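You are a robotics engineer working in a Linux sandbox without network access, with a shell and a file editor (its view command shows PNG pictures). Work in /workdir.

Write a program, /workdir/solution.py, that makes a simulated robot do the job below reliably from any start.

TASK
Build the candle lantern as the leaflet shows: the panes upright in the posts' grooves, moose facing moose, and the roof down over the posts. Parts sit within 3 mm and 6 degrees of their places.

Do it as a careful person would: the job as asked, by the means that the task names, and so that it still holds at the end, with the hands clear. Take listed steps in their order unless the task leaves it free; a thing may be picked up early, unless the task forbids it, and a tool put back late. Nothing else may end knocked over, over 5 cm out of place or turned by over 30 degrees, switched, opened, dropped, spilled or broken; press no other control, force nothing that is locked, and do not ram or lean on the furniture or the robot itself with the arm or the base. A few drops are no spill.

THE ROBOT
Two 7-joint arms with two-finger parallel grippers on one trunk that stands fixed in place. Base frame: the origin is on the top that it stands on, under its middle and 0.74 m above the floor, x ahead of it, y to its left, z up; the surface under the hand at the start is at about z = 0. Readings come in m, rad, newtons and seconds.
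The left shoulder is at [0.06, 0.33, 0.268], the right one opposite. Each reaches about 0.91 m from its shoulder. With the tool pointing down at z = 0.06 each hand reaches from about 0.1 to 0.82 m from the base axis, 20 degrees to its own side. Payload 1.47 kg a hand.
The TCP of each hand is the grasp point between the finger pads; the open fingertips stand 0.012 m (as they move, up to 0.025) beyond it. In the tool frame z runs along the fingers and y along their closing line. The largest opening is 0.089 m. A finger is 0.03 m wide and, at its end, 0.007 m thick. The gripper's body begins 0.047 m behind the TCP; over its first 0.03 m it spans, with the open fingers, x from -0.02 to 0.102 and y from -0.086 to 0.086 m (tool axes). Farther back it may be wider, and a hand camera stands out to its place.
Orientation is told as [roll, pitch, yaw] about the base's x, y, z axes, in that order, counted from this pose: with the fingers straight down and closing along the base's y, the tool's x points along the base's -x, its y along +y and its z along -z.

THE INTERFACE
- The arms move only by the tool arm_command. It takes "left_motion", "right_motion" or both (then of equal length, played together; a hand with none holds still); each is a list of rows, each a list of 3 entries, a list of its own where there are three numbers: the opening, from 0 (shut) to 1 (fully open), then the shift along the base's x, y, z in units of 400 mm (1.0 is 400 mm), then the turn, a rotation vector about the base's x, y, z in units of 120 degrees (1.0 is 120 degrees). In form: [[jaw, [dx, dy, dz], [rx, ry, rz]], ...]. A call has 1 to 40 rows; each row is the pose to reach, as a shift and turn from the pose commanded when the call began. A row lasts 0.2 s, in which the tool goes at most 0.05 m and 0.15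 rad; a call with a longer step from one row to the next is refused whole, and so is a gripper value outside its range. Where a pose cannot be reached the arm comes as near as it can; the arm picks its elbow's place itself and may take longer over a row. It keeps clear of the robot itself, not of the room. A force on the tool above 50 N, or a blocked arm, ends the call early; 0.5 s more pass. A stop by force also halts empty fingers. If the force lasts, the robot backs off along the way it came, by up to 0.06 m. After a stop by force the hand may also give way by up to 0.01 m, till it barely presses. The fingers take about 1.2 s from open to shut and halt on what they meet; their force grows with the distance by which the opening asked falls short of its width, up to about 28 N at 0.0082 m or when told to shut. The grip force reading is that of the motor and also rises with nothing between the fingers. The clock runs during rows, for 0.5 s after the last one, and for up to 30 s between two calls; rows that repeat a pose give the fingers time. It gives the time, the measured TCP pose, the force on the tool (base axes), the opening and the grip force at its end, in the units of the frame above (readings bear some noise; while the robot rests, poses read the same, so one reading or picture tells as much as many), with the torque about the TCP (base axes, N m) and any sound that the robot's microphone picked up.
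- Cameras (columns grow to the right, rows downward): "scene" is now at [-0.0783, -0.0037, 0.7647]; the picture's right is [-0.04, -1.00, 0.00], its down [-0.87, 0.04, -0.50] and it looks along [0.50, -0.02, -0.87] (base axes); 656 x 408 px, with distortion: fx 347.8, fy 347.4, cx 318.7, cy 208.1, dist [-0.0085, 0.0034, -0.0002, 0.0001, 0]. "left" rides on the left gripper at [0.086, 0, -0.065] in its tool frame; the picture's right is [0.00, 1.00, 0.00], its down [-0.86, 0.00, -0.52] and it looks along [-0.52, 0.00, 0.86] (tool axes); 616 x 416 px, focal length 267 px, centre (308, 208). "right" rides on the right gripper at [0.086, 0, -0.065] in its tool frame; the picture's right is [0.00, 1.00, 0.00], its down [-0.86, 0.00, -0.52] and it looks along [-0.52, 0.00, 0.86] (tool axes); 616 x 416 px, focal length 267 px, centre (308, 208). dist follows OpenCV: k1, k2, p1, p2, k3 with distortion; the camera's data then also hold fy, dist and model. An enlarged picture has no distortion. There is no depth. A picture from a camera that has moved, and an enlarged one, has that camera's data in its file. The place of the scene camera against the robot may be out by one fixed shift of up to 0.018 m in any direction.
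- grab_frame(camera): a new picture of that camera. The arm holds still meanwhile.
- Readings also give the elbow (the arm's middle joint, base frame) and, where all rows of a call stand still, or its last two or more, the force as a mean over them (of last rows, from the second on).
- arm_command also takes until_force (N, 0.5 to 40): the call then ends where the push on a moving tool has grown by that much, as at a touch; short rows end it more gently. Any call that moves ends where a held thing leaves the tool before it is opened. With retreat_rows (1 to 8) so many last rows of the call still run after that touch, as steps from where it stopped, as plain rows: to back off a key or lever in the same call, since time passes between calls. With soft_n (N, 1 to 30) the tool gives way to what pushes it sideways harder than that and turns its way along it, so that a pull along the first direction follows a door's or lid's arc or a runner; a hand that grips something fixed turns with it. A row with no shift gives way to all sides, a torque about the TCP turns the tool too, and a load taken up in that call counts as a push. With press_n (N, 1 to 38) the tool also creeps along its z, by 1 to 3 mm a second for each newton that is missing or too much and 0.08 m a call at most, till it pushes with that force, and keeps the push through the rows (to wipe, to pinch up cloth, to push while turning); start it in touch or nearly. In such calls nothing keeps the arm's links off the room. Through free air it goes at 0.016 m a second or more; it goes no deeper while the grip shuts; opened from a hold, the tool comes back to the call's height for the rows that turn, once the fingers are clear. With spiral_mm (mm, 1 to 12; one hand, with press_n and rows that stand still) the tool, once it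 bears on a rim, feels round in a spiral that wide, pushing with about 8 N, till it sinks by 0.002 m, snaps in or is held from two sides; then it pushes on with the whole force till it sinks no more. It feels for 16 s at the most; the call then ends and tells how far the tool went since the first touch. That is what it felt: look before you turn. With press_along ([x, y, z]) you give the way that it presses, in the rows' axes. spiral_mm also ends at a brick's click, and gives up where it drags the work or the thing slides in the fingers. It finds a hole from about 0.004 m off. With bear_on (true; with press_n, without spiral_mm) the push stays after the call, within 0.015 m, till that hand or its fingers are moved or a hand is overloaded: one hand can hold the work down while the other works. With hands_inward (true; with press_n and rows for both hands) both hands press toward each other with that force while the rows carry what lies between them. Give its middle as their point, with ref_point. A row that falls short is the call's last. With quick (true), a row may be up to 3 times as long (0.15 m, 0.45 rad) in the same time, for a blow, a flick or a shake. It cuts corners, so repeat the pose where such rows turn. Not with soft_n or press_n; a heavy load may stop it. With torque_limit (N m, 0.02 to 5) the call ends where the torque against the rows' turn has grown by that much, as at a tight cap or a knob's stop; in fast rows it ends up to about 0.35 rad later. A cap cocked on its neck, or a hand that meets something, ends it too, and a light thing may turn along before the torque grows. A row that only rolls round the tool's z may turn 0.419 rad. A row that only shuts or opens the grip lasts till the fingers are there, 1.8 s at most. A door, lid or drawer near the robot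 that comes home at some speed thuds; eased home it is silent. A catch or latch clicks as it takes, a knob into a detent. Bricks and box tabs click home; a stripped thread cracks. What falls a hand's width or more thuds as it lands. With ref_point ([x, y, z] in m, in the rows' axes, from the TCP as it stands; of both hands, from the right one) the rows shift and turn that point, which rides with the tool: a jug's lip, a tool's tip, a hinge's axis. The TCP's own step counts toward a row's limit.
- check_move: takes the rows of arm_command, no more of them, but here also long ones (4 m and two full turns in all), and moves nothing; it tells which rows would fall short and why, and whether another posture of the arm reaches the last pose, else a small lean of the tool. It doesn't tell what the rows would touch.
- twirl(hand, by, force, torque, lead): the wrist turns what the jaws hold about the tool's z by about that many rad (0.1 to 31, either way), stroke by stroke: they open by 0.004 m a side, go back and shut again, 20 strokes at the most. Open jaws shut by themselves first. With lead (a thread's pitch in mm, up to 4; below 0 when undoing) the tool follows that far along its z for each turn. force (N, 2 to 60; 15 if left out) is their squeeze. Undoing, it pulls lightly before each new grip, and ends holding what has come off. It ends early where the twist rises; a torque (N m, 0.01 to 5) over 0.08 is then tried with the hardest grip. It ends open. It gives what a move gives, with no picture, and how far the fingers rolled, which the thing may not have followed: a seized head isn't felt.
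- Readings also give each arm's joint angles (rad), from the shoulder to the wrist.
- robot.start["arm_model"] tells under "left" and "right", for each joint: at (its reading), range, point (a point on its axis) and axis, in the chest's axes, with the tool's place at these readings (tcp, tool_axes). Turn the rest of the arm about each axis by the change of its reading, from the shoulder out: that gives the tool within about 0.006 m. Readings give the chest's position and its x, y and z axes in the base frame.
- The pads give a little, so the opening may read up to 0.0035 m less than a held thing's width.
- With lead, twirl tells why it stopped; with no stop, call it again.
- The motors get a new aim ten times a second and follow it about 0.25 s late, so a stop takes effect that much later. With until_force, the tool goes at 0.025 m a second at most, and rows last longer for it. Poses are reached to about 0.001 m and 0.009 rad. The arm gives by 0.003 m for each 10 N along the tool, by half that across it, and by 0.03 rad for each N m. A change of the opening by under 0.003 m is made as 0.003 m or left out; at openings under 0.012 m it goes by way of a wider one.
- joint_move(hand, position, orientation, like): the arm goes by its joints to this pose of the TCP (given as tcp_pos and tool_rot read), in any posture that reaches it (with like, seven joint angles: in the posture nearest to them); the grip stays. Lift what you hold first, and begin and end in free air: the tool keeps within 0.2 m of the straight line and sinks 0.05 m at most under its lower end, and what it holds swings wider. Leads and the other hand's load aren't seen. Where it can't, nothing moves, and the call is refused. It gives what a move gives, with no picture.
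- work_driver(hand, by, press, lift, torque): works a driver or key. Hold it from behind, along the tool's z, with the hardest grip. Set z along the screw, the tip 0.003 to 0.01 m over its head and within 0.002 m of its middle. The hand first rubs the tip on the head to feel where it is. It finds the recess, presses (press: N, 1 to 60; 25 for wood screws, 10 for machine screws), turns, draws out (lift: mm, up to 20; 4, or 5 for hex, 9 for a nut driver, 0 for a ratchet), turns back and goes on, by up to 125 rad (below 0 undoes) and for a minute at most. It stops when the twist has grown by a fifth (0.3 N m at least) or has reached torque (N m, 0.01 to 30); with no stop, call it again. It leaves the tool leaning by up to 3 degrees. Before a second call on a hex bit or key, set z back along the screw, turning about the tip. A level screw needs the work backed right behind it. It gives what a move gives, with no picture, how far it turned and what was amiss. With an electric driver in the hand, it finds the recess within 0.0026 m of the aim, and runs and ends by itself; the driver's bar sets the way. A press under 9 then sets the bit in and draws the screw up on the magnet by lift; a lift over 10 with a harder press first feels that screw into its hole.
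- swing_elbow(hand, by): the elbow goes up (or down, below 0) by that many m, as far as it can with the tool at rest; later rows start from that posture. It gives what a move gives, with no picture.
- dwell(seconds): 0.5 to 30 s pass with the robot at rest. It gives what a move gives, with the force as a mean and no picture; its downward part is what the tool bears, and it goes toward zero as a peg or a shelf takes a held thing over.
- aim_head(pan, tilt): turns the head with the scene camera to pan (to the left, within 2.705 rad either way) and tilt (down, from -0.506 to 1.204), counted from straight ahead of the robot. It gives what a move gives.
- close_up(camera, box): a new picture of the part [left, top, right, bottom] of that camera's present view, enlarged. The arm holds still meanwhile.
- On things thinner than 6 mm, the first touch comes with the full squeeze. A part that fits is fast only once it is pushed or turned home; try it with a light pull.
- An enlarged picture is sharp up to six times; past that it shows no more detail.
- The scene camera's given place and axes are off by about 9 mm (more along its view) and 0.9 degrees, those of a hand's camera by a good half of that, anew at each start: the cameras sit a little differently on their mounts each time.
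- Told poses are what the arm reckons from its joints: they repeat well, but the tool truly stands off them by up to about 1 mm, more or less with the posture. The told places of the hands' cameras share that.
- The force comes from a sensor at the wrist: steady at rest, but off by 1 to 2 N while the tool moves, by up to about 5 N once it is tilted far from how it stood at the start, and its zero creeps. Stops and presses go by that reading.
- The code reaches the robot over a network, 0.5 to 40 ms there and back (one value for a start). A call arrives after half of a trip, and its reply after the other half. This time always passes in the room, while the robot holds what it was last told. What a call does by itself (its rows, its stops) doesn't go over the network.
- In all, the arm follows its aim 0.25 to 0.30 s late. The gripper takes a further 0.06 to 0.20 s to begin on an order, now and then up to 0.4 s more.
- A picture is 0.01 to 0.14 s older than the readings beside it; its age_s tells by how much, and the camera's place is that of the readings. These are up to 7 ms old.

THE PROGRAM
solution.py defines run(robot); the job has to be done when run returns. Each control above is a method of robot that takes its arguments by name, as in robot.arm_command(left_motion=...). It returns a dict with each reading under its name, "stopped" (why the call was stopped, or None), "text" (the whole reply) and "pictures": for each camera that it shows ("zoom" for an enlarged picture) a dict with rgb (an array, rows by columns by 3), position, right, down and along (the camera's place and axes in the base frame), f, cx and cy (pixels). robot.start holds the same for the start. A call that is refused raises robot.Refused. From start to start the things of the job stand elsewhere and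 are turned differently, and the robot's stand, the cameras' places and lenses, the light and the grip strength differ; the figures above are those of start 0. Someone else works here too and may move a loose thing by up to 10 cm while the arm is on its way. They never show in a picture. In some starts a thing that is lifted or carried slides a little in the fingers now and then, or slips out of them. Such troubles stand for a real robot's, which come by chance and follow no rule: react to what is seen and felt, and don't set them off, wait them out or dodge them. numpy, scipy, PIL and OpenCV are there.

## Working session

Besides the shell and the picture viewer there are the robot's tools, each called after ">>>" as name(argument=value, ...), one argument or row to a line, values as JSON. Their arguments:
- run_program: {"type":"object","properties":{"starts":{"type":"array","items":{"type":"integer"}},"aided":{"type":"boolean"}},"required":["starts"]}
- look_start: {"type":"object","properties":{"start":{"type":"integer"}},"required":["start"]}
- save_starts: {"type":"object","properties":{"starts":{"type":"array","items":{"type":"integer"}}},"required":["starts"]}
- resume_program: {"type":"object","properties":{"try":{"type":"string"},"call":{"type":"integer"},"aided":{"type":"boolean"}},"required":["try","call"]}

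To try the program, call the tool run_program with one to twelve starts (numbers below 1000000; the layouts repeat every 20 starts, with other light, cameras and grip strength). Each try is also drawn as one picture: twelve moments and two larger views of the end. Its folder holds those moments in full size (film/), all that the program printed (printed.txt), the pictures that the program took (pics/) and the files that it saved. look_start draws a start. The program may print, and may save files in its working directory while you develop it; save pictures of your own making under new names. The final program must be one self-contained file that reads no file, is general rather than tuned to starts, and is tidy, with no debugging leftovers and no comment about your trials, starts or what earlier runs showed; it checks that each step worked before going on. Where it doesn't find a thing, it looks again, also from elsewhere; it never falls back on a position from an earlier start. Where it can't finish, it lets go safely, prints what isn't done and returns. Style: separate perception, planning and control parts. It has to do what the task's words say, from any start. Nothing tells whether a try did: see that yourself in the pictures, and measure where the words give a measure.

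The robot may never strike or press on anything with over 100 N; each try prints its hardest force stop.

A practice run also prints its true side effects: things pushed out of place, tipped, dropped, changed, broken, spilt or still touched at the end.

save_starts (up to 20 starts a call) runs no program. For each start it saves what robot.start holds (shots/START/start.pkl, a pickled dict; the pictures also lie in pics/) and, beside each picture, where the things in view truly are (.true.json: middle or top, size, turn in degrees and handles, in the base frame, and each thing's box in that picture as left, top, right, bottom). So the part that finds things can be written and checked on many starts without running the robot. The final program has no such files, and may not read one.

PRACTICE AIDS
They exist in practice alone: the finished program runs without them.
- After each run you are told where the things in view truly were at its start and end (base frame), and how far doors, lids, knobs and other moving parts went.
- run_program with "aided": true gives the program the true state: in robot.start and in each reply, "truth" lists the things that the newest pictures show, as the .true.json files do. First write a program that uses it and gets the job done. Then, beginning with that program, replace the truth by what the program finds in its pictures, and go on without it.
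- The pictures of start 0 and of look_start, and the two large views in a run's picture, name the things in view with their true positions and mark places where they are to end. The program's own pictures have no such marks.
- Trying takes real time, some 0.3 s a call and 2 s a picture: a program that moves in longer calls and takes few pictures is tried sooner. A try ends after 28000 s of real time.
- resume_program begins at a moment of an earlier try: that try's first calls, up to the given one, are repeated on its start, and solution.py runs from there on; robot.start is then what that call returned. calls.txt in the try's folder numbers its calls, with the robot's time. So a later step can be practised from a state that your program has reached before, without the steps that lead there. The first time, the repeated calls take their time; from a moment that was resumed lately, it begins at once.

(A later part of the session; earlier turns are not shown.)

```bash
    count = max(1, int(np.ceil(distance(start, goal) / step)), int(np.ceil(turn / turn_step)))
    return [blend(start, goal, (k + 1) / count) for k in range(count)]


def crossing(side, start, roll, goal, step=0.035, turn_step=0.125):
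    """Poses on the way to the goal that go round the shoulder and the mast, and roll the wrist
    from its present angle within its range."""
    leans = [upright(0, 0, 0, -yaw_of(T)) @ T for T in (start, goal)]
    fine = []
    for share in np.linspace(0, 1, 61):
        point = start[:3, 3] + share * (goal[:3, 3] - start[:3, 3])
        for centre, keep in ((SHOULDERS[side], 0.24), (np.zeros(2), 0.22)):
            ends = [min(keep, np.linalg.norm(T[:2, 3] - centre)) for T in (start, goal)]
            keep = np.interp(share, (0, 0.3, 0.7, 1), (ends[0], keep, keep, ends[1]))
            keep = min(keep, max(ends) + distance(start, goal) / 4)
            away = point[:2] - centre
            point[:2] = centre + unit(away) * max(keep, np.linalg.norm(away))
        yaw = bearing(side, point) + roll + share * (wrist_angle(side, goal) - roll)
        T = upright(0, 0, 0, yaw) @ blend(*leans, share)
        T[:3, 3] = point
        fine.append(T)
    lengths = np.cumsum([0] + [max(distance(a, b) / step, np.linalg.norm(turn_between(a, b)) / turn_step, 1e-9)
                               for a, b in zip(fine, fine[1:])])
    marks = np.interp(np.linspace(0, lengths[-1], int(lengths[-1]) + 2)[1:], lengths, np.arange(61))
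    return [blend(fine[min(int(m), 59)], fine[min(int(m), 59) + 1], m - min(int(m), 59)) for m in marks]


def safe_height(way, least, opening, things, load):
    """The lowest height at which the hand and its load clear the things all along the way."""
    height = least
    for hand in way[::2] + way[-1:]:
        while height < 0.42 and clearance(at_height(hand, height), opening, things, load) < 0.012:
            height += 0.01
    return height


def grasp_pose(part, turn):
    """The upright hand's pose for taking a part that stands."""
    foot = apply(part.pose, (0, 0, 0.009))
    height = part.pose[2, 3] + HANDLING[part.shape].height
    return upright(foot[0], foot[1], height, yaw_of(part.pose) + turn)


def like_poses(shape, T):
    """The poses in which the shape is the same as in this one."""
    turns = np.arange(0, 2 * np.pi - 1e-6, shape.period) if shape.period else ROUND
    return [T @ upright(0, 0, 0, turn) for turn in turns]


@dataclass
class Plan:
    cost: float
    side: str
    part: Thing
    pick: np.ndarray     # the hand's pose when it takes the part
    seat: np.ndarray     # the part's final pose on the base
    put: np.ndarray      # the hand's pose when it lets go


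def plans_for(bench, parts, seats, sides):
    """The ways to bring one of these parts to one of these seats, the easiest first."""
    plans = []
    for side, part in itertools.product(sides, parts):
        handling, others = HANDLING[part.shape], bench.things(but=[part])
        puts = {}
        for turn in handling.turns:
            pick = grasp_pose(part, turn)
            cost = cost_of(side, pick, handling.opening, others)
            if not np.isfinite(cost):
                continue
            for number, seat in enumerate(seats):
                for like in like_poses(part.shape, seat):
                    put = bench.base.pose @ like @ upright(0, 0, handling.height, turn)
                    key = number, round(yaw_of(put), 2)
                    if key not in puts:
                        puts[key] = cost_of(side, put, handling.opening, others)
                    roll = abs(wrist_angle(side, pick) - wrist_angle(side, put))
                    plans.append(Plan(cost + puts[key] + 0.05 * roll + 0.5 * sides.index(side),
                                      side, part, pick, like, put))
    return sorted((plan for plan in plans if np.isfinite(plan.cost)), key=lambda plan: plan.cost)


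def vantages(side, thing, yaw):
    """Hand poses from which to measure a thing, the handiest first.  A pane is seen from aside."""
    views = []
    for turn, back, height in itertools.product(np.arange(-6, 6) * np.pi / 6, (0.02, 0.07), (0.2, 0.26)):
        hand = upright(*thing.pose[:2, 3], height, yaw + turn) @ pose((-back, 0, 0))
        if thing.shape in (MOOSE, PINE):
            outward = thing.pose[:3, 1] * np.sign(thing.pose[:3, 1] @ (thing.pose - thing.holder.pose)[:3, 3])
            hand = shifted(hand, 0.06 * outward * (1, 1, 0))
            if abs(apply(inverse(thing.pose) @ hand, CAMERA_MOUNT[:3, 3])[1]) < 0.04:
                continue
        views.append((strain(side, hand) + 0.5 * abs(turn) + back + height, hand))
    return [hand for cost, hand in sorted(views, key=lambda view: view[0]) if np.isfinite(cost)]


def calibration_poses(side, base):
    """Hand poses that show the base from near and far, from all round and off the middle."""
    poses = []
    stances = ((0.36, 0.03, 0.08), (HOVER, 0.0, -0.06), (0.36, 0.03, -0.08), (HOVER, 0.0, 0.06), (HOVER, 0.02, 0))
    for roll, (height, back, aside) in zip(np.linspace(1.0, 2 * np.pi - 1.0, 5), stances):
        choices = []
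        for turn, more, flip in itertools.product(np.arange(-3, 4) * 0.25, (0, 0.03, 0.06), (1, 0, -1)):
            hand = upright(*base[:2, 3], height, bearing(side, base[:3, 3]) + roll + turn)
            hand = hand @ pose((-back - more, flip * aside, 0))
            by_mast = np.linalg.norm(apply(hand, (-0.04, 0, 0))[:2]) < 0.2
            choices.append((strain(side, hand) + abs(turn) + 8 * more + 0.3 * (1 - flip) + 5 * by_mast, hand))
        cost, hand = min(choices, key=lambda choice: choice[0])
        if cost < 4:
            poses.append(hand)
    return poses


def pane_entry(mouth, near):
    """The poses that lead a pane into two grooves, one corner first, each with its step length.

    The grooves are barely wider apart than the pane, but a post gives way a little at its top.  So
    the tilted pane's low corner enters with room to spare, leans on its groove, and thereby makes
    room for the other one.  `mouth` is the pane's pose with its foot level with the posts' tops.
    """
    def tilted(inset, height, tilt):
        corner = pose((near * (POST_SPACING - GROOVE_FLOOR - inset), 0, height), (0, near * tilt, 0))
        return mouth @ corner @ pose((-near * PANE_HALF, 0, 0))

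    return [tilted(0.002, 0.004, 0.08), tilted(0.002, -0.003, 0.08), tilted(-0.0008, -0.003, 0.08),
            tilted(-0.0008, -0.004, 0.0), tilted(0.0005, -0.012, 0.0)]
E
cat > dev/p5_control.py <<'E'


# ======================================================================================
# Control: the arms and the cameras
# ======================================================================================

SHIFT_UNIT, TURN_UNIT, MOST_ROWS = 0.4, np.radians(120), 40
NO_SHAPE = Shape("hand", np.zeros((0, 2, 3)), [])


class Setback(Exception):
    """A step did not work; the job takes stock and tries again."""


class Arm:
    """One arm with its gripper and its camera."""

    def __init__(self, robot, side, bench):
        self.robot, self.side, self.bench = robot, side, bench
        self.hand = Thing(NO_SHAPE, np.eye(4))
        self.load = None
        self.note(robot.start)
        self.aim, self.opening = self.hand.pose, min(self.width, FULL_OPENING)
        self.lens = Camera.of_picture(robot.start["pictures"][side])
        self.mount = CAMERA_MOUNT

    def note(self, reply):
        turn = Rotation.from_euler("xyz", reply[f"{self.side}_tool_rot"]).as_rotvec()
        self.hand.place = pose(reply[f"{self.side}_tcp_pos"], turn)
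        self.width = reply[f"{self.side}_grip_width"]
        self.joints = reply[f"{self.side}_joint angles"]

    @property
    def roll(self):
        """The wrist's angle, which the elbow may carry a little beyond the usual range."""
        by_joint = np.pi + (self.joints[6] if self.side == "left" else -self.joints[6])
        return by_joint + wrap(wrist_angle(self.side, self.aim) - by_joint)

    def rows(self, poses):
        rows, last = [], np.zeros(3)
        for T in poses:
            turn = turn_between(self.aim, T)
            turn = min((turn + k * 2 * np.pi * unit(turn) for k in (-1, 0, 1)),
                       key=lambda other: np.linalg.norm(other - last))
            shift = T[:3, 3] - self.aim[:3, 3]
            rows.append([self.opening / FULL_OPENING, (shift / SHIFT_UNIT).tolist(), (turn / TURN_UNIT).tolist()])
            last = turn
        return rows

    def can_follow(self, poses):
        try:
            return "fall short" not in self.robot.check_move(**{f"{self.side}_motion": self.rows(poses)})["text"]
        except self.robot.Refused:
            return False

    def follow(self, poses, guard=None):
        """Goes through the poses.  Returns False if a touch of `guard` newtons ended that early."""
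        options = {"until_force": guard} if guard else {}
        for first in range(0, len(poses), MOST_ROWS):
            piece = poses[first:first + MOST_ROWS]
            reply = self.robot.arm_command(**{f"{self.side}_motion": self.rows(piece)}, **options)
            self.note(reply)
            astray = (reply["stopped"] or distance(piece[-1], self.hand.pose) > 2 * MM
                      or np.linalg.norm(turn_between(piece[-1], self.hand.pose)) > 0.012)
            self.aim = blend(piece[-1], self.hand.pose, 1.0 if astray else 0.2)
            if self.load and self.width < HANDLING[self.load.shape].width / 2:
                lost, self.load = self.load, None
                lost.put(lost.pose)
                raise Setback(f"the {lost.shape.name} slipped out of the fingers")
            if reply["stopped"]:
                if guard:
                    return False
                raise Setback(f"the {self.side} arm was stopped: {reply['stopped']}")
        return True

    def go(self, goal, step=0.035, guard=None):
        return self.follow(straight(self.aim, goal, step), guard)

    def settle(self, goal, within=0.4 * MM):
        """Goes to the goal and takes out what the arm's friction leaves of the way."""
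        self.go(goal, step=0.015)
        for _ in range(2):
            miss = (goal - self.hand.pose)[:3, 3] * (1, 1, 0)
            if np.linalg.norm(miss) < within:
                break
            self.follow([shifted(self.aim, miss)] * 2)

    def travel(self, goal):
        """Goes up, across above everything, and down to the goal."""
        load = [apply(self.load.place, self.load.shape.skeleton[::3])] if self.load else []
        things = self.bench.things(but=[self.load] + self.bench.fixtures[:1])
        least = max(HOVER, POST_TOP + 0.012 - load[0][:, 2].min()) if load else HOVER
        way = crossing(self.side, self.aim, self.roll, goal)
        height = safe_height(way, least, round(self.width, 3), things, load)
        if self.aim[2, 3] < height - 2 * MM:
            self.go(at_height(self.aim, height))
        self.follow(crossing(self.side, self.aim, self.roll, at_height(goal, max(height, goal[2, 3]))))
        if distance(self.aim, goal) > 2 * MM:
            if np.linalg.norm((self.aim - goal)[:2, 3]) > 0.01:
                raise Setback(f"the {self.side} arm fell short")
            self.go(goal, step=0.025)

    def park(self):
        if distance(self.aim, PARKED[self.side]) > 0.02:
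            self.travel(PARKED[self.side])

    def set_opening(self, opening):
        self.opening = opening
        self.follow([self.aim] * 2)

    def look(self, points):
        """An enlarged picture of these points."""
        box = self.lens.at(self.hand.pose @ self.mount).box_round(points)
        picture = self.robot.close_up(camera=self.side, box=box)["pictures"]["zoom"]
        camera = Camera.of_picture(picture)
        hand = camera.pose @ inverse(CAMERA_MOUNT)
        hand[:3, 3] = self.hand.pose[:3, 3]
        self.hand.place = hand
        return View(picture["rgb"], camera.at(hand @ self.mount), hand, round(self.width, 3))

    def look_at(self, *things, margin=0.012):
        points = np.vstack([thing.points()[::2] for thing in things])
        return self.look(np.vstack([points + shift for shift in square(margin, 0)]))


class Head:
    """The scene camera, which stays aimed at the bench."""

    def __init__(self, robot):
        self.robot = robot
        self.correction = np.eye(4)
        self.lens = None

    def aim(self, pan, tilt):
        self.robot.aim_head(pan=pan, tilt=tilt)
        self.lens = Camera.of_picture(self.robot.grab_frame(camera="scene")["pictures"]["scene"])

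    def look(self, points):
        box = self.lens.at(self.lens.pose @ self.correction).box_round(points)
        picture = self.robot.close_up(camera="scene", box=box)["pictures"]["zoom"]
        camera = Camera.of_picture(picture)
        return View(picture["rgb"], camera.at(camera.pose @ self.correction))

    def look_at_bench(self):
        return self.look([(x, y, z) for x, z in ((-0.03, 0), (0.62, 0.14)) for y in (-0.46, 0.46)])
E
cat > dev/p6_job.py <<'E'


# ======================================================================================
# The job
# ======================================================================================

class Job:
    def __init__(self, robot):
        self.robot, self.bench, self.head = robot, Bench(), Head(robot)
        self.arms = {side: Arm(robot, side, self.bench) for side in SHOULDERS}
        self.busy = "left"

    def use(self, side):
        """The arm of this side, once the other one is out of its way."""
        for other, arm in self.arms.items():
            if other != side:
                arm.park()
        self.busy = side
        return self.arms[side]

    # ---- getting to know the bench ----

    def survey(self):
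        for arm in self.arms.values():
            arm.park()
        for pan, tilt in ((0, 1.1), (0.15, 1.0), (-0.15, 1.2)):
            self.head.aim(pan, tilt)
            view = self.head.look_at_bench()
            lacking = self.bench.discover(view)
            if not lacking:
                return view
        raise Setback("not found: " + ", ".join(lacking))

    def calibrate(self, arm, slack):
        """Learns where the hand's camera sits from pictures of the base, and measures the base."""
        base, views, sightings = self.bench.base, [], []
        for hand in calibration_poses(arm.side, base.pose):
            arm.travel(hand)
            view = arm.look_at(base, margin=0.02 if sightings else slack + 0.02)
            if not sightings and not self.bench.follow(view, base, slack + 0.015):
                continue
            fit = base_in_camera(view, base.pose, 0.014, 0.014, self.bench.blockers(view, base))
            if fit.support > GOOD_FIT:
                views.append(view)
                sightings.append((view.hand, fit.pose))
                arm.mount, base.place, _ = calibrate_mount(sightings, CAMERA_MOUNT)
        if len(views) < 3:
            raise Setback("the base is not where it was seen")
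        sightings = []
        for view in views:
            view.camera = view.camera.at(view.hand @ arm.mount)
            fit = base_in_camera(view, base.pose, 0.002, 0.003, self.bench.blockers(view, base))
            sightings.append((view.hand, fit.pose))
        arm.mount, base.place, errors = calibrate_mount(sightings, CAMERA_MOUNT)
        if errors.max() > 1.0 * MM:
            raise Setback("the pictures of the base disagree")

    def prepare(self):
        overview = self.survey()
        base = self.bench.base
        close = self.head.look(apply(base.pose, square(BASE_HALF + 0.02, 0.01)))
        seen = base_in_camera(close, base.pose, 0.008, 0.04, self.bench.blockers(close, base))
        self.calibrate(self.use("right"), 0.04)
        if seen.support > GOOD_FIT:
            camera = base.pose @ inverse(seen.pose)
            self.head.correction = inverse(self.head.lens.pose) @ camera
            measured = base.place
            if self.bench.discover(View(overview.rgb, overview.camera.at(camera))):
                raise Setback("the bench looks different")
            self.bench.base.place = measured
        self.calibrate(self.use("left"), 0.01)

    def take_stock(self):
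        for arm in self.arms.values():
            arm.park()
        view = self.head.look_at_bench()
        for thing in [self.bench.base] + self.bench.racks + self.bench.standing_in(None):
            self.bench.follow(view, thing)

    # ---- taking a part ----

    def choose(self, parts, seats, sides):
        """The easiest plan that the robot confirms it can reach."""
        plans, refused = plans_for(self.bench, parts, seats, sides), []
        for plan in plans:
            if sum(other.side == plan.side for other in refused) >= 8:
                continue
            arm = self.use(plan.side)
            above = [at_height(T, 0.26) for T in (plan.pick, plan.put)]
            way = crossing(plan.side, arm.aim, arm.roll, above[0], 0.15, 0.7) + [plan.pick, above[0]]
            way += crossing(plan.side, above[0], wrist_angle(plan.side, above[0]), above[1], 0.15, 0.7)
            if arm.can_follow(way + [plan.put]):
                return plan
            refused.append(plan)
        raise Setback(f"no way to reach the {parts[0].shape.name}")

    def sight(self, arm, part, yaw):
        """Measures a part from close by, if need be from a second side."""
        choices = vantages(arm.side, part, yaw)
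        others = [hand for hand in choices if abs(wrap(yaw_of(hand) - yaw_of(choices[0]))) > 0.9]
        for hand in choices[:1] + others[:1]:
            arm.travel(hand)
            if self.bench.measure_standing(arm.look_at(part, part.holder or part, margin=0.02), part, 0.012):
                return
        raise Setback(f"the {part.shape.name} is not where it was seen")

    def pick(self, arm, part, hand):
        handling = HANDLING[part.shape]
        arm.opening = handling.opening
        arm.travel(at_height(hand, HOVER))
        arm.go(shifted(hand, (0, 0, 0.055)))
        arrived = arm.go(hand, step=0.005, guard=6)
        if not (arrived and self.bench.measure(arm.look_at(part), part, on_bench(0.003, 0.03))):
            raise Setback(f"the {part.shape.name} is not between the fingers")
        arm.set_opening(0.0)
        if abs(arm.width - handling.width) > min(0.004, handling.width / 2):
            arm.set_opening(handling.opening)
            raise Setback(f"the fingers missed the {part.shape.name}")
        in_hand = inverse(arm.hand.pose) @ part.pose
        turn = yaw_of(in_hand)
        if part.shape not in (CANDLE, ROOF):
            turn -= wrap(turn, QUARTER)
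        part.place, part.holder = upright(in_hand[0, 3], 0, in_hand[2, 3], turn), arm.hand
        arm.load = part
        arm.go(shifted(arm.aim, (0, 0, 0.025)), step=0.006)

    # ---- fitting it ----

    def measure_load(self, arm):
        part = arm.load
        view = arm.look_at(part, margin=0.008)
        if not self.bench.measure(view, part, (0.004, 0.002, 0.004, 0.015, 0.03, 0.02), view.hand):
            raise Setback(f"the {part.shape.name} is not as it was in the fingers")

    def measure_lantern(self, arm, posts):
        base = self.bench.base
        view = arm.look_at(base, *posts)
        if not self.bench.measure(view, base, on_bench(0.006, 0.05)):
            raise Setback("the base is not where it was seen")
        for post in posts:
            in_socket = post.pose @ pose((0, 0, TENON))
            self.bench.measure(view, post, (0, 0, 0, 0.02, 0.02, 0.03), in_socket)

    def posts_near(self, seat, reach):
        return [part for part in self.bench.standing_in(self.bench.base)
                if part.shape is POST and np.linalg.norm((part.place - seat)[:2, 3]) < reach]

    def insert(self, arm, seat):
        """Brings the held part down into its seat.  Returns whether it got there."""
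        part, base = arm.load, self.bench.base
        is_pane = part.shape in (MOOSE, PINE)
        posts = self.posts_near(seat, 0.1 if part.shape is ROOF else 0.05 if is_pane else 0)
        mouth = POST_TOP if posts else CUP_TOP if part.shape is CANDLE else BASE_TOP

        def holding(T):
            return T @ inverse(part.place)

        hover = holding(at_height(base.pose @ seat, max(mouth + 0.018, 0.055)))
        arm.travel(hover @ pose((-0.06, 0, 0.01)) if part.shape is ROOF else hover)
        self.measure_load(arm)
        self.measure_lantern(arm, posts)
        goal = base.pose @ seat
        entry = at_height(goal, mouth)
        if posts:
            tops = np.mean([apply(post.pose, (0, 0, POST_LENGTH)) for post in posts], axis=0)
            entry[:2, 3] = tops[:2]
        if is_pane:
            way = pane_entry(entry, -np.sign(part.place[0, 0]))
        else:
            way = [shifted(entry, (0, 0, 0.004)), shifted(entry, (0, 0, -0.005))]
        if part.shape is ROOF:
            arm.go(holding(shifted(entry, (0, 0, 0.018))), step=0.02)
        arm.settle(holding(way[0]))
        bias = (arm.aim - arm.hand.pose)[:3, 3]
        way = [holding(T) for T in way[1:]]
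        poses = []
        for hand in way:
            poses += straight(poses[-1] if poses else arm.aim, shifted(hand, bias), 0.0015, 0.015)
        above = shifted(holding(goal), (0, 0, 0.004))
        if above[2, 3] < poses[-1][2, 3]:
            poses += straight(poses[-1], above, 0.004)
        poses += straight(poses[-1], shifted(holding(goal), (0, 0, -0.003)), 0.001)
        arm.follow(poses, guard=6)
        if part.pose[2, 3] - goal[2, 3] < 0.003:
            return True
        arm.go(at_height(arm.aim, hover[2, 3]), step=0.008)
        return False

    def let_go(self, arm, seat):
        part, arm.load = arm.load, None
        part.place, part.holder = seat, self.bench.base
        arm.set_opening(HANDLING[part.shape].opening)
        arm.go(shifted(arm.aim, (0, 0, 0.04)), step=0.012)

    def check_seated(self, arm, part, seat):
        base = self.bench.base
        hand = at_height(arm.aim, max(HOVER, arm.aim[2, 3]))
        aside = hand @ pose((-0.03, 0, 0))
        if part.shape in (MOOSE, PINE):
            aside = shifted(aside, 1.2 * (part.pose - base.pose)[:3, 3] * (1, 1, 0))
        if part.shape is ROOF:
            aside = hand @ pose((-0.10, 0, 0))
        arm.travel(aside if np.isfinite(strain(arm.side, aside)) else hand)
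        view = arm.look_at(part, base)
        self.bench.measure(view, base, on_bench(0.006, 0.05))
        if not self.bench.measure(view, part, (0.002, 0.002, 0, 0.02, 0.02, 0.04 if part.shape.period else 0)):
            raise Setback(f"the {part.shape.name} is not in its seat")
        part.place = seat

    def fit_one(self, shapes, seats):
        parts = [part for part in self.bench.parts if part.shape in shapes and part.holder is not self.bench.base]
        sides = sorted(SHOULDERS, key=lambda side: side != self.busy)
        plan = self.choose(parts, seats, sides)
        arm, part = self.use(plan.side), plan.part
        arm.opening = HANDLING[part.shape].opening
        self.sight(arm, part, yaw_of(plan.pick))
        plan = self.choose([part], seats, sorted(SHOULDERS, key=lambda side: side != self.busy))
        arm = self.use(plan.side)
        self.pick(arm, part, plan.pick)
        if not any(self.insert(arm, plan.seat) for _ in range(4)):
            raise Setback(f"the {part.shape.name} does not go in")
        self.let_go(arm, plan.seat)
        self.check_seated(arm, part, plan.seat)

    def next_step(self):
        """The kinds of part and the free seats of the leaflet's next step, or None at the end."""
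        seated = self.bench.standing_in(self.bench.base)

        def free(seats):
            return [seat for seat in seats if all(distance(seat, part.place) > 0.01 for part in seated)]

        moose = [part for part in seated if part.shape is MOOSE]
        facing = [seat for seat in PANE_SEATS if all(not 0.01 < distance(seat, pane.place) < 0.08 for pane in moose)]
        steps = (((CANDLE,), [CANDLE_SEAT]), ((POST, PLAIN_POST), POST_SEATS), ((MOOSE,), facing),
                 ((PINE,), PANE_SEATS), ((ROOF,), [ROOF_SEAT]))
        return next(((shapes, free(seats)) for shapes, seats in steps if free(seats)), None)

    def run(self):
        self.prepare()
        setbacks = 0
        while self.next_step() and setbacks < 3:
            try:
                self.fit_one(*self.next_step())
            except Setback as setback:
                print("setback:", setback)
                setbacks += 1
                if any(arm.load for arm in self.arms.values()):
                    break
                self.take_stock()
        for arm in self.arms.values():
            arm.park()


def run(robot):
    Job(robot).run()
E
cat > dev/p9_debug.py <<'E'


# ---------------- DEBUG (dev only) ----------------
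import time as _time, pickle as _pickle, sys as _sys
np.set_printoptions(suppress=True, precision=2, linewidth=200)
_LOG = open('log.txt', 'w'); _N = [0]; _T0 = _time.time(); _TRUTH = {}; _CALLS = [0]
def _log(*a): print('%4.0f c%d' % (_time.time() - _T0, _CALLS[0]), *a, file=_LOG, flush=True)
def _p(T): return '%s y%.1f r%s' % ((T[:3, 3] * 1e3).round(1), np.degrees(yaw_of(T)), (np.array([-T[1, 2], T[0, 2]]) * 1e3).round(0))
_best = EdgeFit.best
def _best2(self):
    f = _best(self); v = self.view
    if not hasattr(v, 'number'): v.number = _N[0]; _N[0] += 1; v.drawn = v.rgb.astype(np.uint8).copy(); v.lines = 0
    P, N = visible_edges(v.camera, self.shape, f.pose, self.blockers, 2000)
    if len(P):
        uv = v.camera.pixels(apply(f.pose, P)); found = v.nearest_edges(uv, N, 1.5)[1]
        for (a, b), ok in zip(np.rint(uv).astype(int), found): v.drawn[b, a] = (0, 255, 255) if ok else (0, 0, 255)
    v.lines += 1
    cv2.putText(v.drawn, '%d %s %.2f' % (v.number, self.shape.name, f.support), (4, 13 * v.lines), 0, .4, (255, 255, 255), 1)
    cv2.imwrite('v%03d.png' % v.number, v.drawn[..., ::-1])
    d = inverse(self.frame) @ f.pose @ inverse(self.inner)
    _log('   fit v%d %s s%.2f n%d' % (v.number, self.shape.name, f.support, len(P)), _p(f.pose), 'd', (d[:3, 3] * 1e3).round(1), (Rotation.from_matrix(d[:3, :3]).as_rotvec() * 1e3).round(0))
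    _pickle.dump(dict(rgb=v.rgb.astype(np.uint8), cam=(v.camera.pose, v.camera.f, v.camera.centre, v.camera.size), hand=v.hand, opening=v.opening, name=self.shape.name, guess=self.frame @ self.inner, frame=self.frame, spread=self.spread, pose=f.pose,
        blockers=[(s.normals, s.offsets) for s in self.blockers]), open('v%03d_%d.pkl' % (v.number, v.lines), 'wb')) if v.lines < 4 else None
    return f
EdgeFit.best = _best2
class _Spy:
    def __init__(s, r): s.r = r; s.start = r.start; s.Refused = r.Refused
    def __getattr__(s, n):
        def call(**k):
            try: r = getattr(s.r, n)(**k)
            except s.r.Refused as e:
                _log('REFUSED', n, e); raise
            _CALLS[0] += 1
            for t in r.get('truth', []): _TRUTH.setdefault(t['name'], [])
            if n == 'arm_command':
                for h in ('left', 'right'):
                    if h + '_motion' in k:
                        _log(' ', h[0], len(k[h + '_motion']), 'g%s' % k['until_force'] if 'until_force' in k else '', 't%.1f' % r['t'], (np.array(r[h + '_tcp_pos']) * 1e3).round(1), r[h + '_tool_rot'], 'F', r[h + '_force'], 'w', r[h + '_grip_width'], ('STOP ' + str(r['stopped'])) if r['stopped'] else '', 'SHORT' if 'short' in r['text'] else '')
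                for l in r['text'].split('\n'):
                    if 'sound' in l or 'heard' in l or 'short' in l: _log('    TEXT', l[:300])
            elif n == 'check_move': _log('  check', r['text'][:260].replace('\n', ' '))
            elif n not in ('close_up', 'grab_frame'): _log(' ', n, r.get('stopped'))
            return r
        return call
def _trace(cls, name):
    f = getattr(cls, name)
    def g(*a, **k):
        _log(name.upper(), *[x.side if isinstance(x, Arm) else x.shape.name if isinstance(x, Thing) else '' for x in a[1:]])
        try: r = f(*a, **k)
        except Setback as e:
            if not hasattr(e, 'told'): e.told = 1; _log('SETBACK', e)
            raise
        if name == 'calibrate': d = inverse(CAMERA_MOUNT) @ a[1].mount; _log('mount', d[:3, 3] * 1e3, Rotation.from_matrix(d[:3, :3]).as_rotvec() * 1e3, _p(a[0].bench.base.pose))
        if name == 'choose': _log('plan %.2f' % r.cost, r.side, _p(r.pick), _p(r.put))
        if name == 'insert': _log('inserted', r, _p(inverse(a[0].bench.base.pose) @ a[1].load.pose) if a[1].load else '')
        return r
    setattr(cls, name, g)
for _n, _f in list(vars(Job).items()):
    if callable(_f) and _n not in ('__init__', 'use', 'next_step', 'posts_near', 'run', 'measure_load', 'measure_lantern'): _trace(Job, _n)
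_cal = calibrate_mount
def calibrate_mount(*a):
    r = _cal(*a); _log('   errors', r[2] * 1e3); return r
_run = run
def run(robot):
    _run(_Spy(robot)); print('real %.0fs, %d calls' % (_time.time() - _T0, _CALLS[0]))
E
cat > build.sh <<'E'
#!/bin/bash
cd /workdir/dev
cat p1_geom.py p2_shapes.py p3_percept.py p3b_bench.py p4_plan.py p5_control.py p6_job.py > ../solution.py
[ "$1" = final ] || cat p9_debug.py >> ../solution.py
python3 -c "import ast;ast.parse(open('/workdir/solution.py').read())"
E
chmod +x build.sh; ./build.sh
sed -i "s/('p1_geom','p2_shapes','p3_percept')/('p1_geom','p2_shapes','p3_percept','p3b_bench','p4_plan','p5_control')/" dev/common.py
cat > dev/t3.py <<'E'
exec(open('dev/common.py').read())
for f in sorted(glob.glob('runs/008_*/survey.pkl')):
    S=int(re.search(r'start(\d+)',f).group(1)); D=pickle.load(open(f,'rb')); p=D['zoom']; tr=truth_of(S)+D['truth']
    v=View(p['rgb'],Camera.of_picture(p)); t0=time.time(); B=Bench(); lack=B.discover(v)
    ok=all(min((t for t in tr if t['name'].endswith(' pane')),key=lambda t:np.linalg.norm(t['centre'][:2]-q.pose[:2,3]+B.racks[1].pose[:2,3]-[u for u in tr if u['name']=='pane block'][0]['centre'][:2]))['name']==q.shape.name for q in B.parts[6:])
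    o='%2d %s %s %.1fs cal %d %d'%(S,lack,ok,time.time()-t0,*[len(calibration_poses(s,B.base.pose)) for s in SHOULDERS])
    for parts,seats in(([B.parts[0]],[CANDLE_SEAT]),(B.parts[2:6],POST_SEATS),([q for q in B.parts if q.shape is MOOSE],PANE_SEATS),([B.parts[1]],[ROOF_SEAT])):
        t0=time.time(); pl=plans_for(B,parts,seats,['left','right'])
        o+=' | %s %d'%(parts[0].shape.name[:4],len(pl))
        if pl: o+=' %s %.2f room %.0f %.1fs'%(pl[0].side[0],pl[0].cost,1e3*clearance(pl[0].pick,HANDLING[parts[0].shape].opening,B.things(but=[pl[0].part])),time.time()-t0)
    print(o)
E
python3 dev/t3.py
```

```text
 0 [] True 0.8s cal 5 5 | cand 214 l 1.47 room 24 0.1s | post 512 l 3.68 room 8 0.2s | moos 48 r 0.64 room 24 0.1s | roof 32 l 0.68 room 39 0.0s
 1 [] True 0.7s cal 5 5 | cand 171 l 1.46 room 22 0.1s | post 432 l 3.68 room 8 0.2s | moos 48 r 0.63 room 24 0.1s | roof 24 l 0.08 room 55 0.0s
 2 [] True 0.7s cal 5 5 | cand 344 r 2.98 room 38 0.1s | post 432 l 3.68 room 8 0.2s | moos 52 r 0.66 room 24 0.0s | roof 10 r 2.41 room 25 0.0s
20 [] True 0.7s cal 5 5 | cand 88 l 1.76 room 20 0.1s | post 512 l 3.69 room 8 0.2s | moos 48 r 0.64 room 24 0.1s | roof 32 l 0.71 room 34 0.0s
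21 [] True 0.7s cal 5 5 | cand 257 l 1.36 room 24 0.1s | post 432 l 3.68 room 8 0.2s | moos 48 r 0.63 room 24 0.1s | roof 28 l 0.08 room 57 0.0s
 3 [] True 0.8s cal 5 5 | cand 48 r 7.74 room 6 0.1s | post 496 l 3.70 room 8 0.2s | moos 64 l 0.31 room 21 0.1s | roof 16 l 0.90 room 44 0.0s
 4 [] True 0.7s cal 5 5 | cand 648 l 1.25 room 26 0.1s | post 384 l 3.68 room 8 0.2s | moos 64 r 0.66 room 24 0.1s | roof 28 l 0.07 room 46 0.0s
 5 [] True 0.7s cal 5 5 | cand 280 r 2.34 room 39 0.1s | post 512 l 3.70 room 8 0.2s | moos 64 r 0.66 room 24 0.1s | roof 32 l 0.08 room 71 0.0s
 6 [] True 0.7s cal 5 5 | cand 968 r 2.33 room 30 0.1s | post 338 l 3.64 room 8 0.2s | moos 52 r 0.70 room 24 0.0s | roof 21 l 0.02 room 80 0.0s
 7 [] True 0.7s cal 5 4 | cand 301 l 1.86 room 20 0.1s | post 336 l 3.65 room 8 0.2s | moos 46 l 0.65 room 21 0.0s | roof 14 l 0.07 room 37 0.0s
 8 [] True 0.6s cal 5 5 | cand 902 l 1.29 room 25 0.1s | post 392 l 3.67 room 8 0.2s | moos 56 l 0.51 room 21 0.0s | roof 21 l 0.05 room 25 0.0s
 9 [] True 0.7s cal 5 5 | cand 180 r 4.04 room 12 0.1s | post 384 l 3.65 room 8 0.2s | moos 48 l 0.62 room 21 0.0s | roof 24 l 0.12 room 47 0.0s
```

>>> run_program(
  starts=[0],
)

```text
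start 0: the program ran to its end; ended at 367 s after 260 calls; force stops 0; side effects: cl roof is still touched; picture: runs/009_start0/film.png
truly, at the start (base frame, m): lantern base middle [0.344, -0.007, 0.017], turned 77.0 degrees; pillar candle middle [0.524, 0.261, 0.03], turned 84.0 degrees; grooved post middle [0.3, 0.28, 0.075], turned -59.0 degrees; grooved post middle [0.351, 0.311, 0.075], turned 31.0 degrees; grooved post middle [0.331, 0.229, 0.075], turned 31.0 degrees; grooved post middle [0.382, 0.26, 0.075], turned -149.0 degrees; moose pane middle [0.387, -0.234, 0.062], turned -66.0 degrees; pine pane middle [0.427, -0.325, 0.062], turned -66.0 degrees; moose pane middle [0.478, -0.303, 0.062], turned -66.0 degrees; pine pane middle [0.438, -0.211, 0.062], turned -66.0 degrees; copper roof middle [0.231, -0.232, 0.035], turned 81.0 degrees; pane block middle [0.432, -0.268, 0.012], turned -66.0 degrees; lantern leaflet middle [0.641, 0.01, 0.133], turned -89.0 degrees; post block middle [0.341, 0.27, 0.012], turned -59.0 degrees
truly, at the end (base frame, m): lantern base middle [0.345, -0.007, 0.017], turned 77.0 degrees; pillar candle middle [0.345, -0.007, 0.052], turned -55.0 degrees; grooved post middle [0.38, -0.062, 0.073], turned -102.0 degrees; grooved post middle [0.4, 0.028, 0.073], turned -14.0 degrees; grooved post middle [0.311, 0.049, 0.073], turned 77.0 degrees; grooved post middle [0.29, -0.041, 0.073], turned 168.0 degrees; moose pane middle [0.356, 0.038, 0.078], turned -14.0 degrees; pine pane middle [0.301, 0.005, 0.078], turned 77.0 degrees; moose pane middle [0.336, -0.052, 0.078], turned -14.0 degrees; pine pane middle [0.39, -0.017, 0.078], turned -103.0 degrees; copper roof middle [0.239, 0.541, 0.368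], turned 126.0 degrees; pressure gauge middle [0.276, 0.64, 0.021], turned -90.0 degrees; filter pad middle [0.451, 0.537, 0.071], turned -90.0 degrees; hollow frame middle [0.451, 0.572, 0.071], turned -90.0 degrees; end plate middle [0.451, 0.502, 0.071], turned -90.0 degrees; filter pad middle [0.451, 0.607, 0.071], turned -90.0 degrees
setback: the base is not where it was seen
real 538s, 260 calls
```

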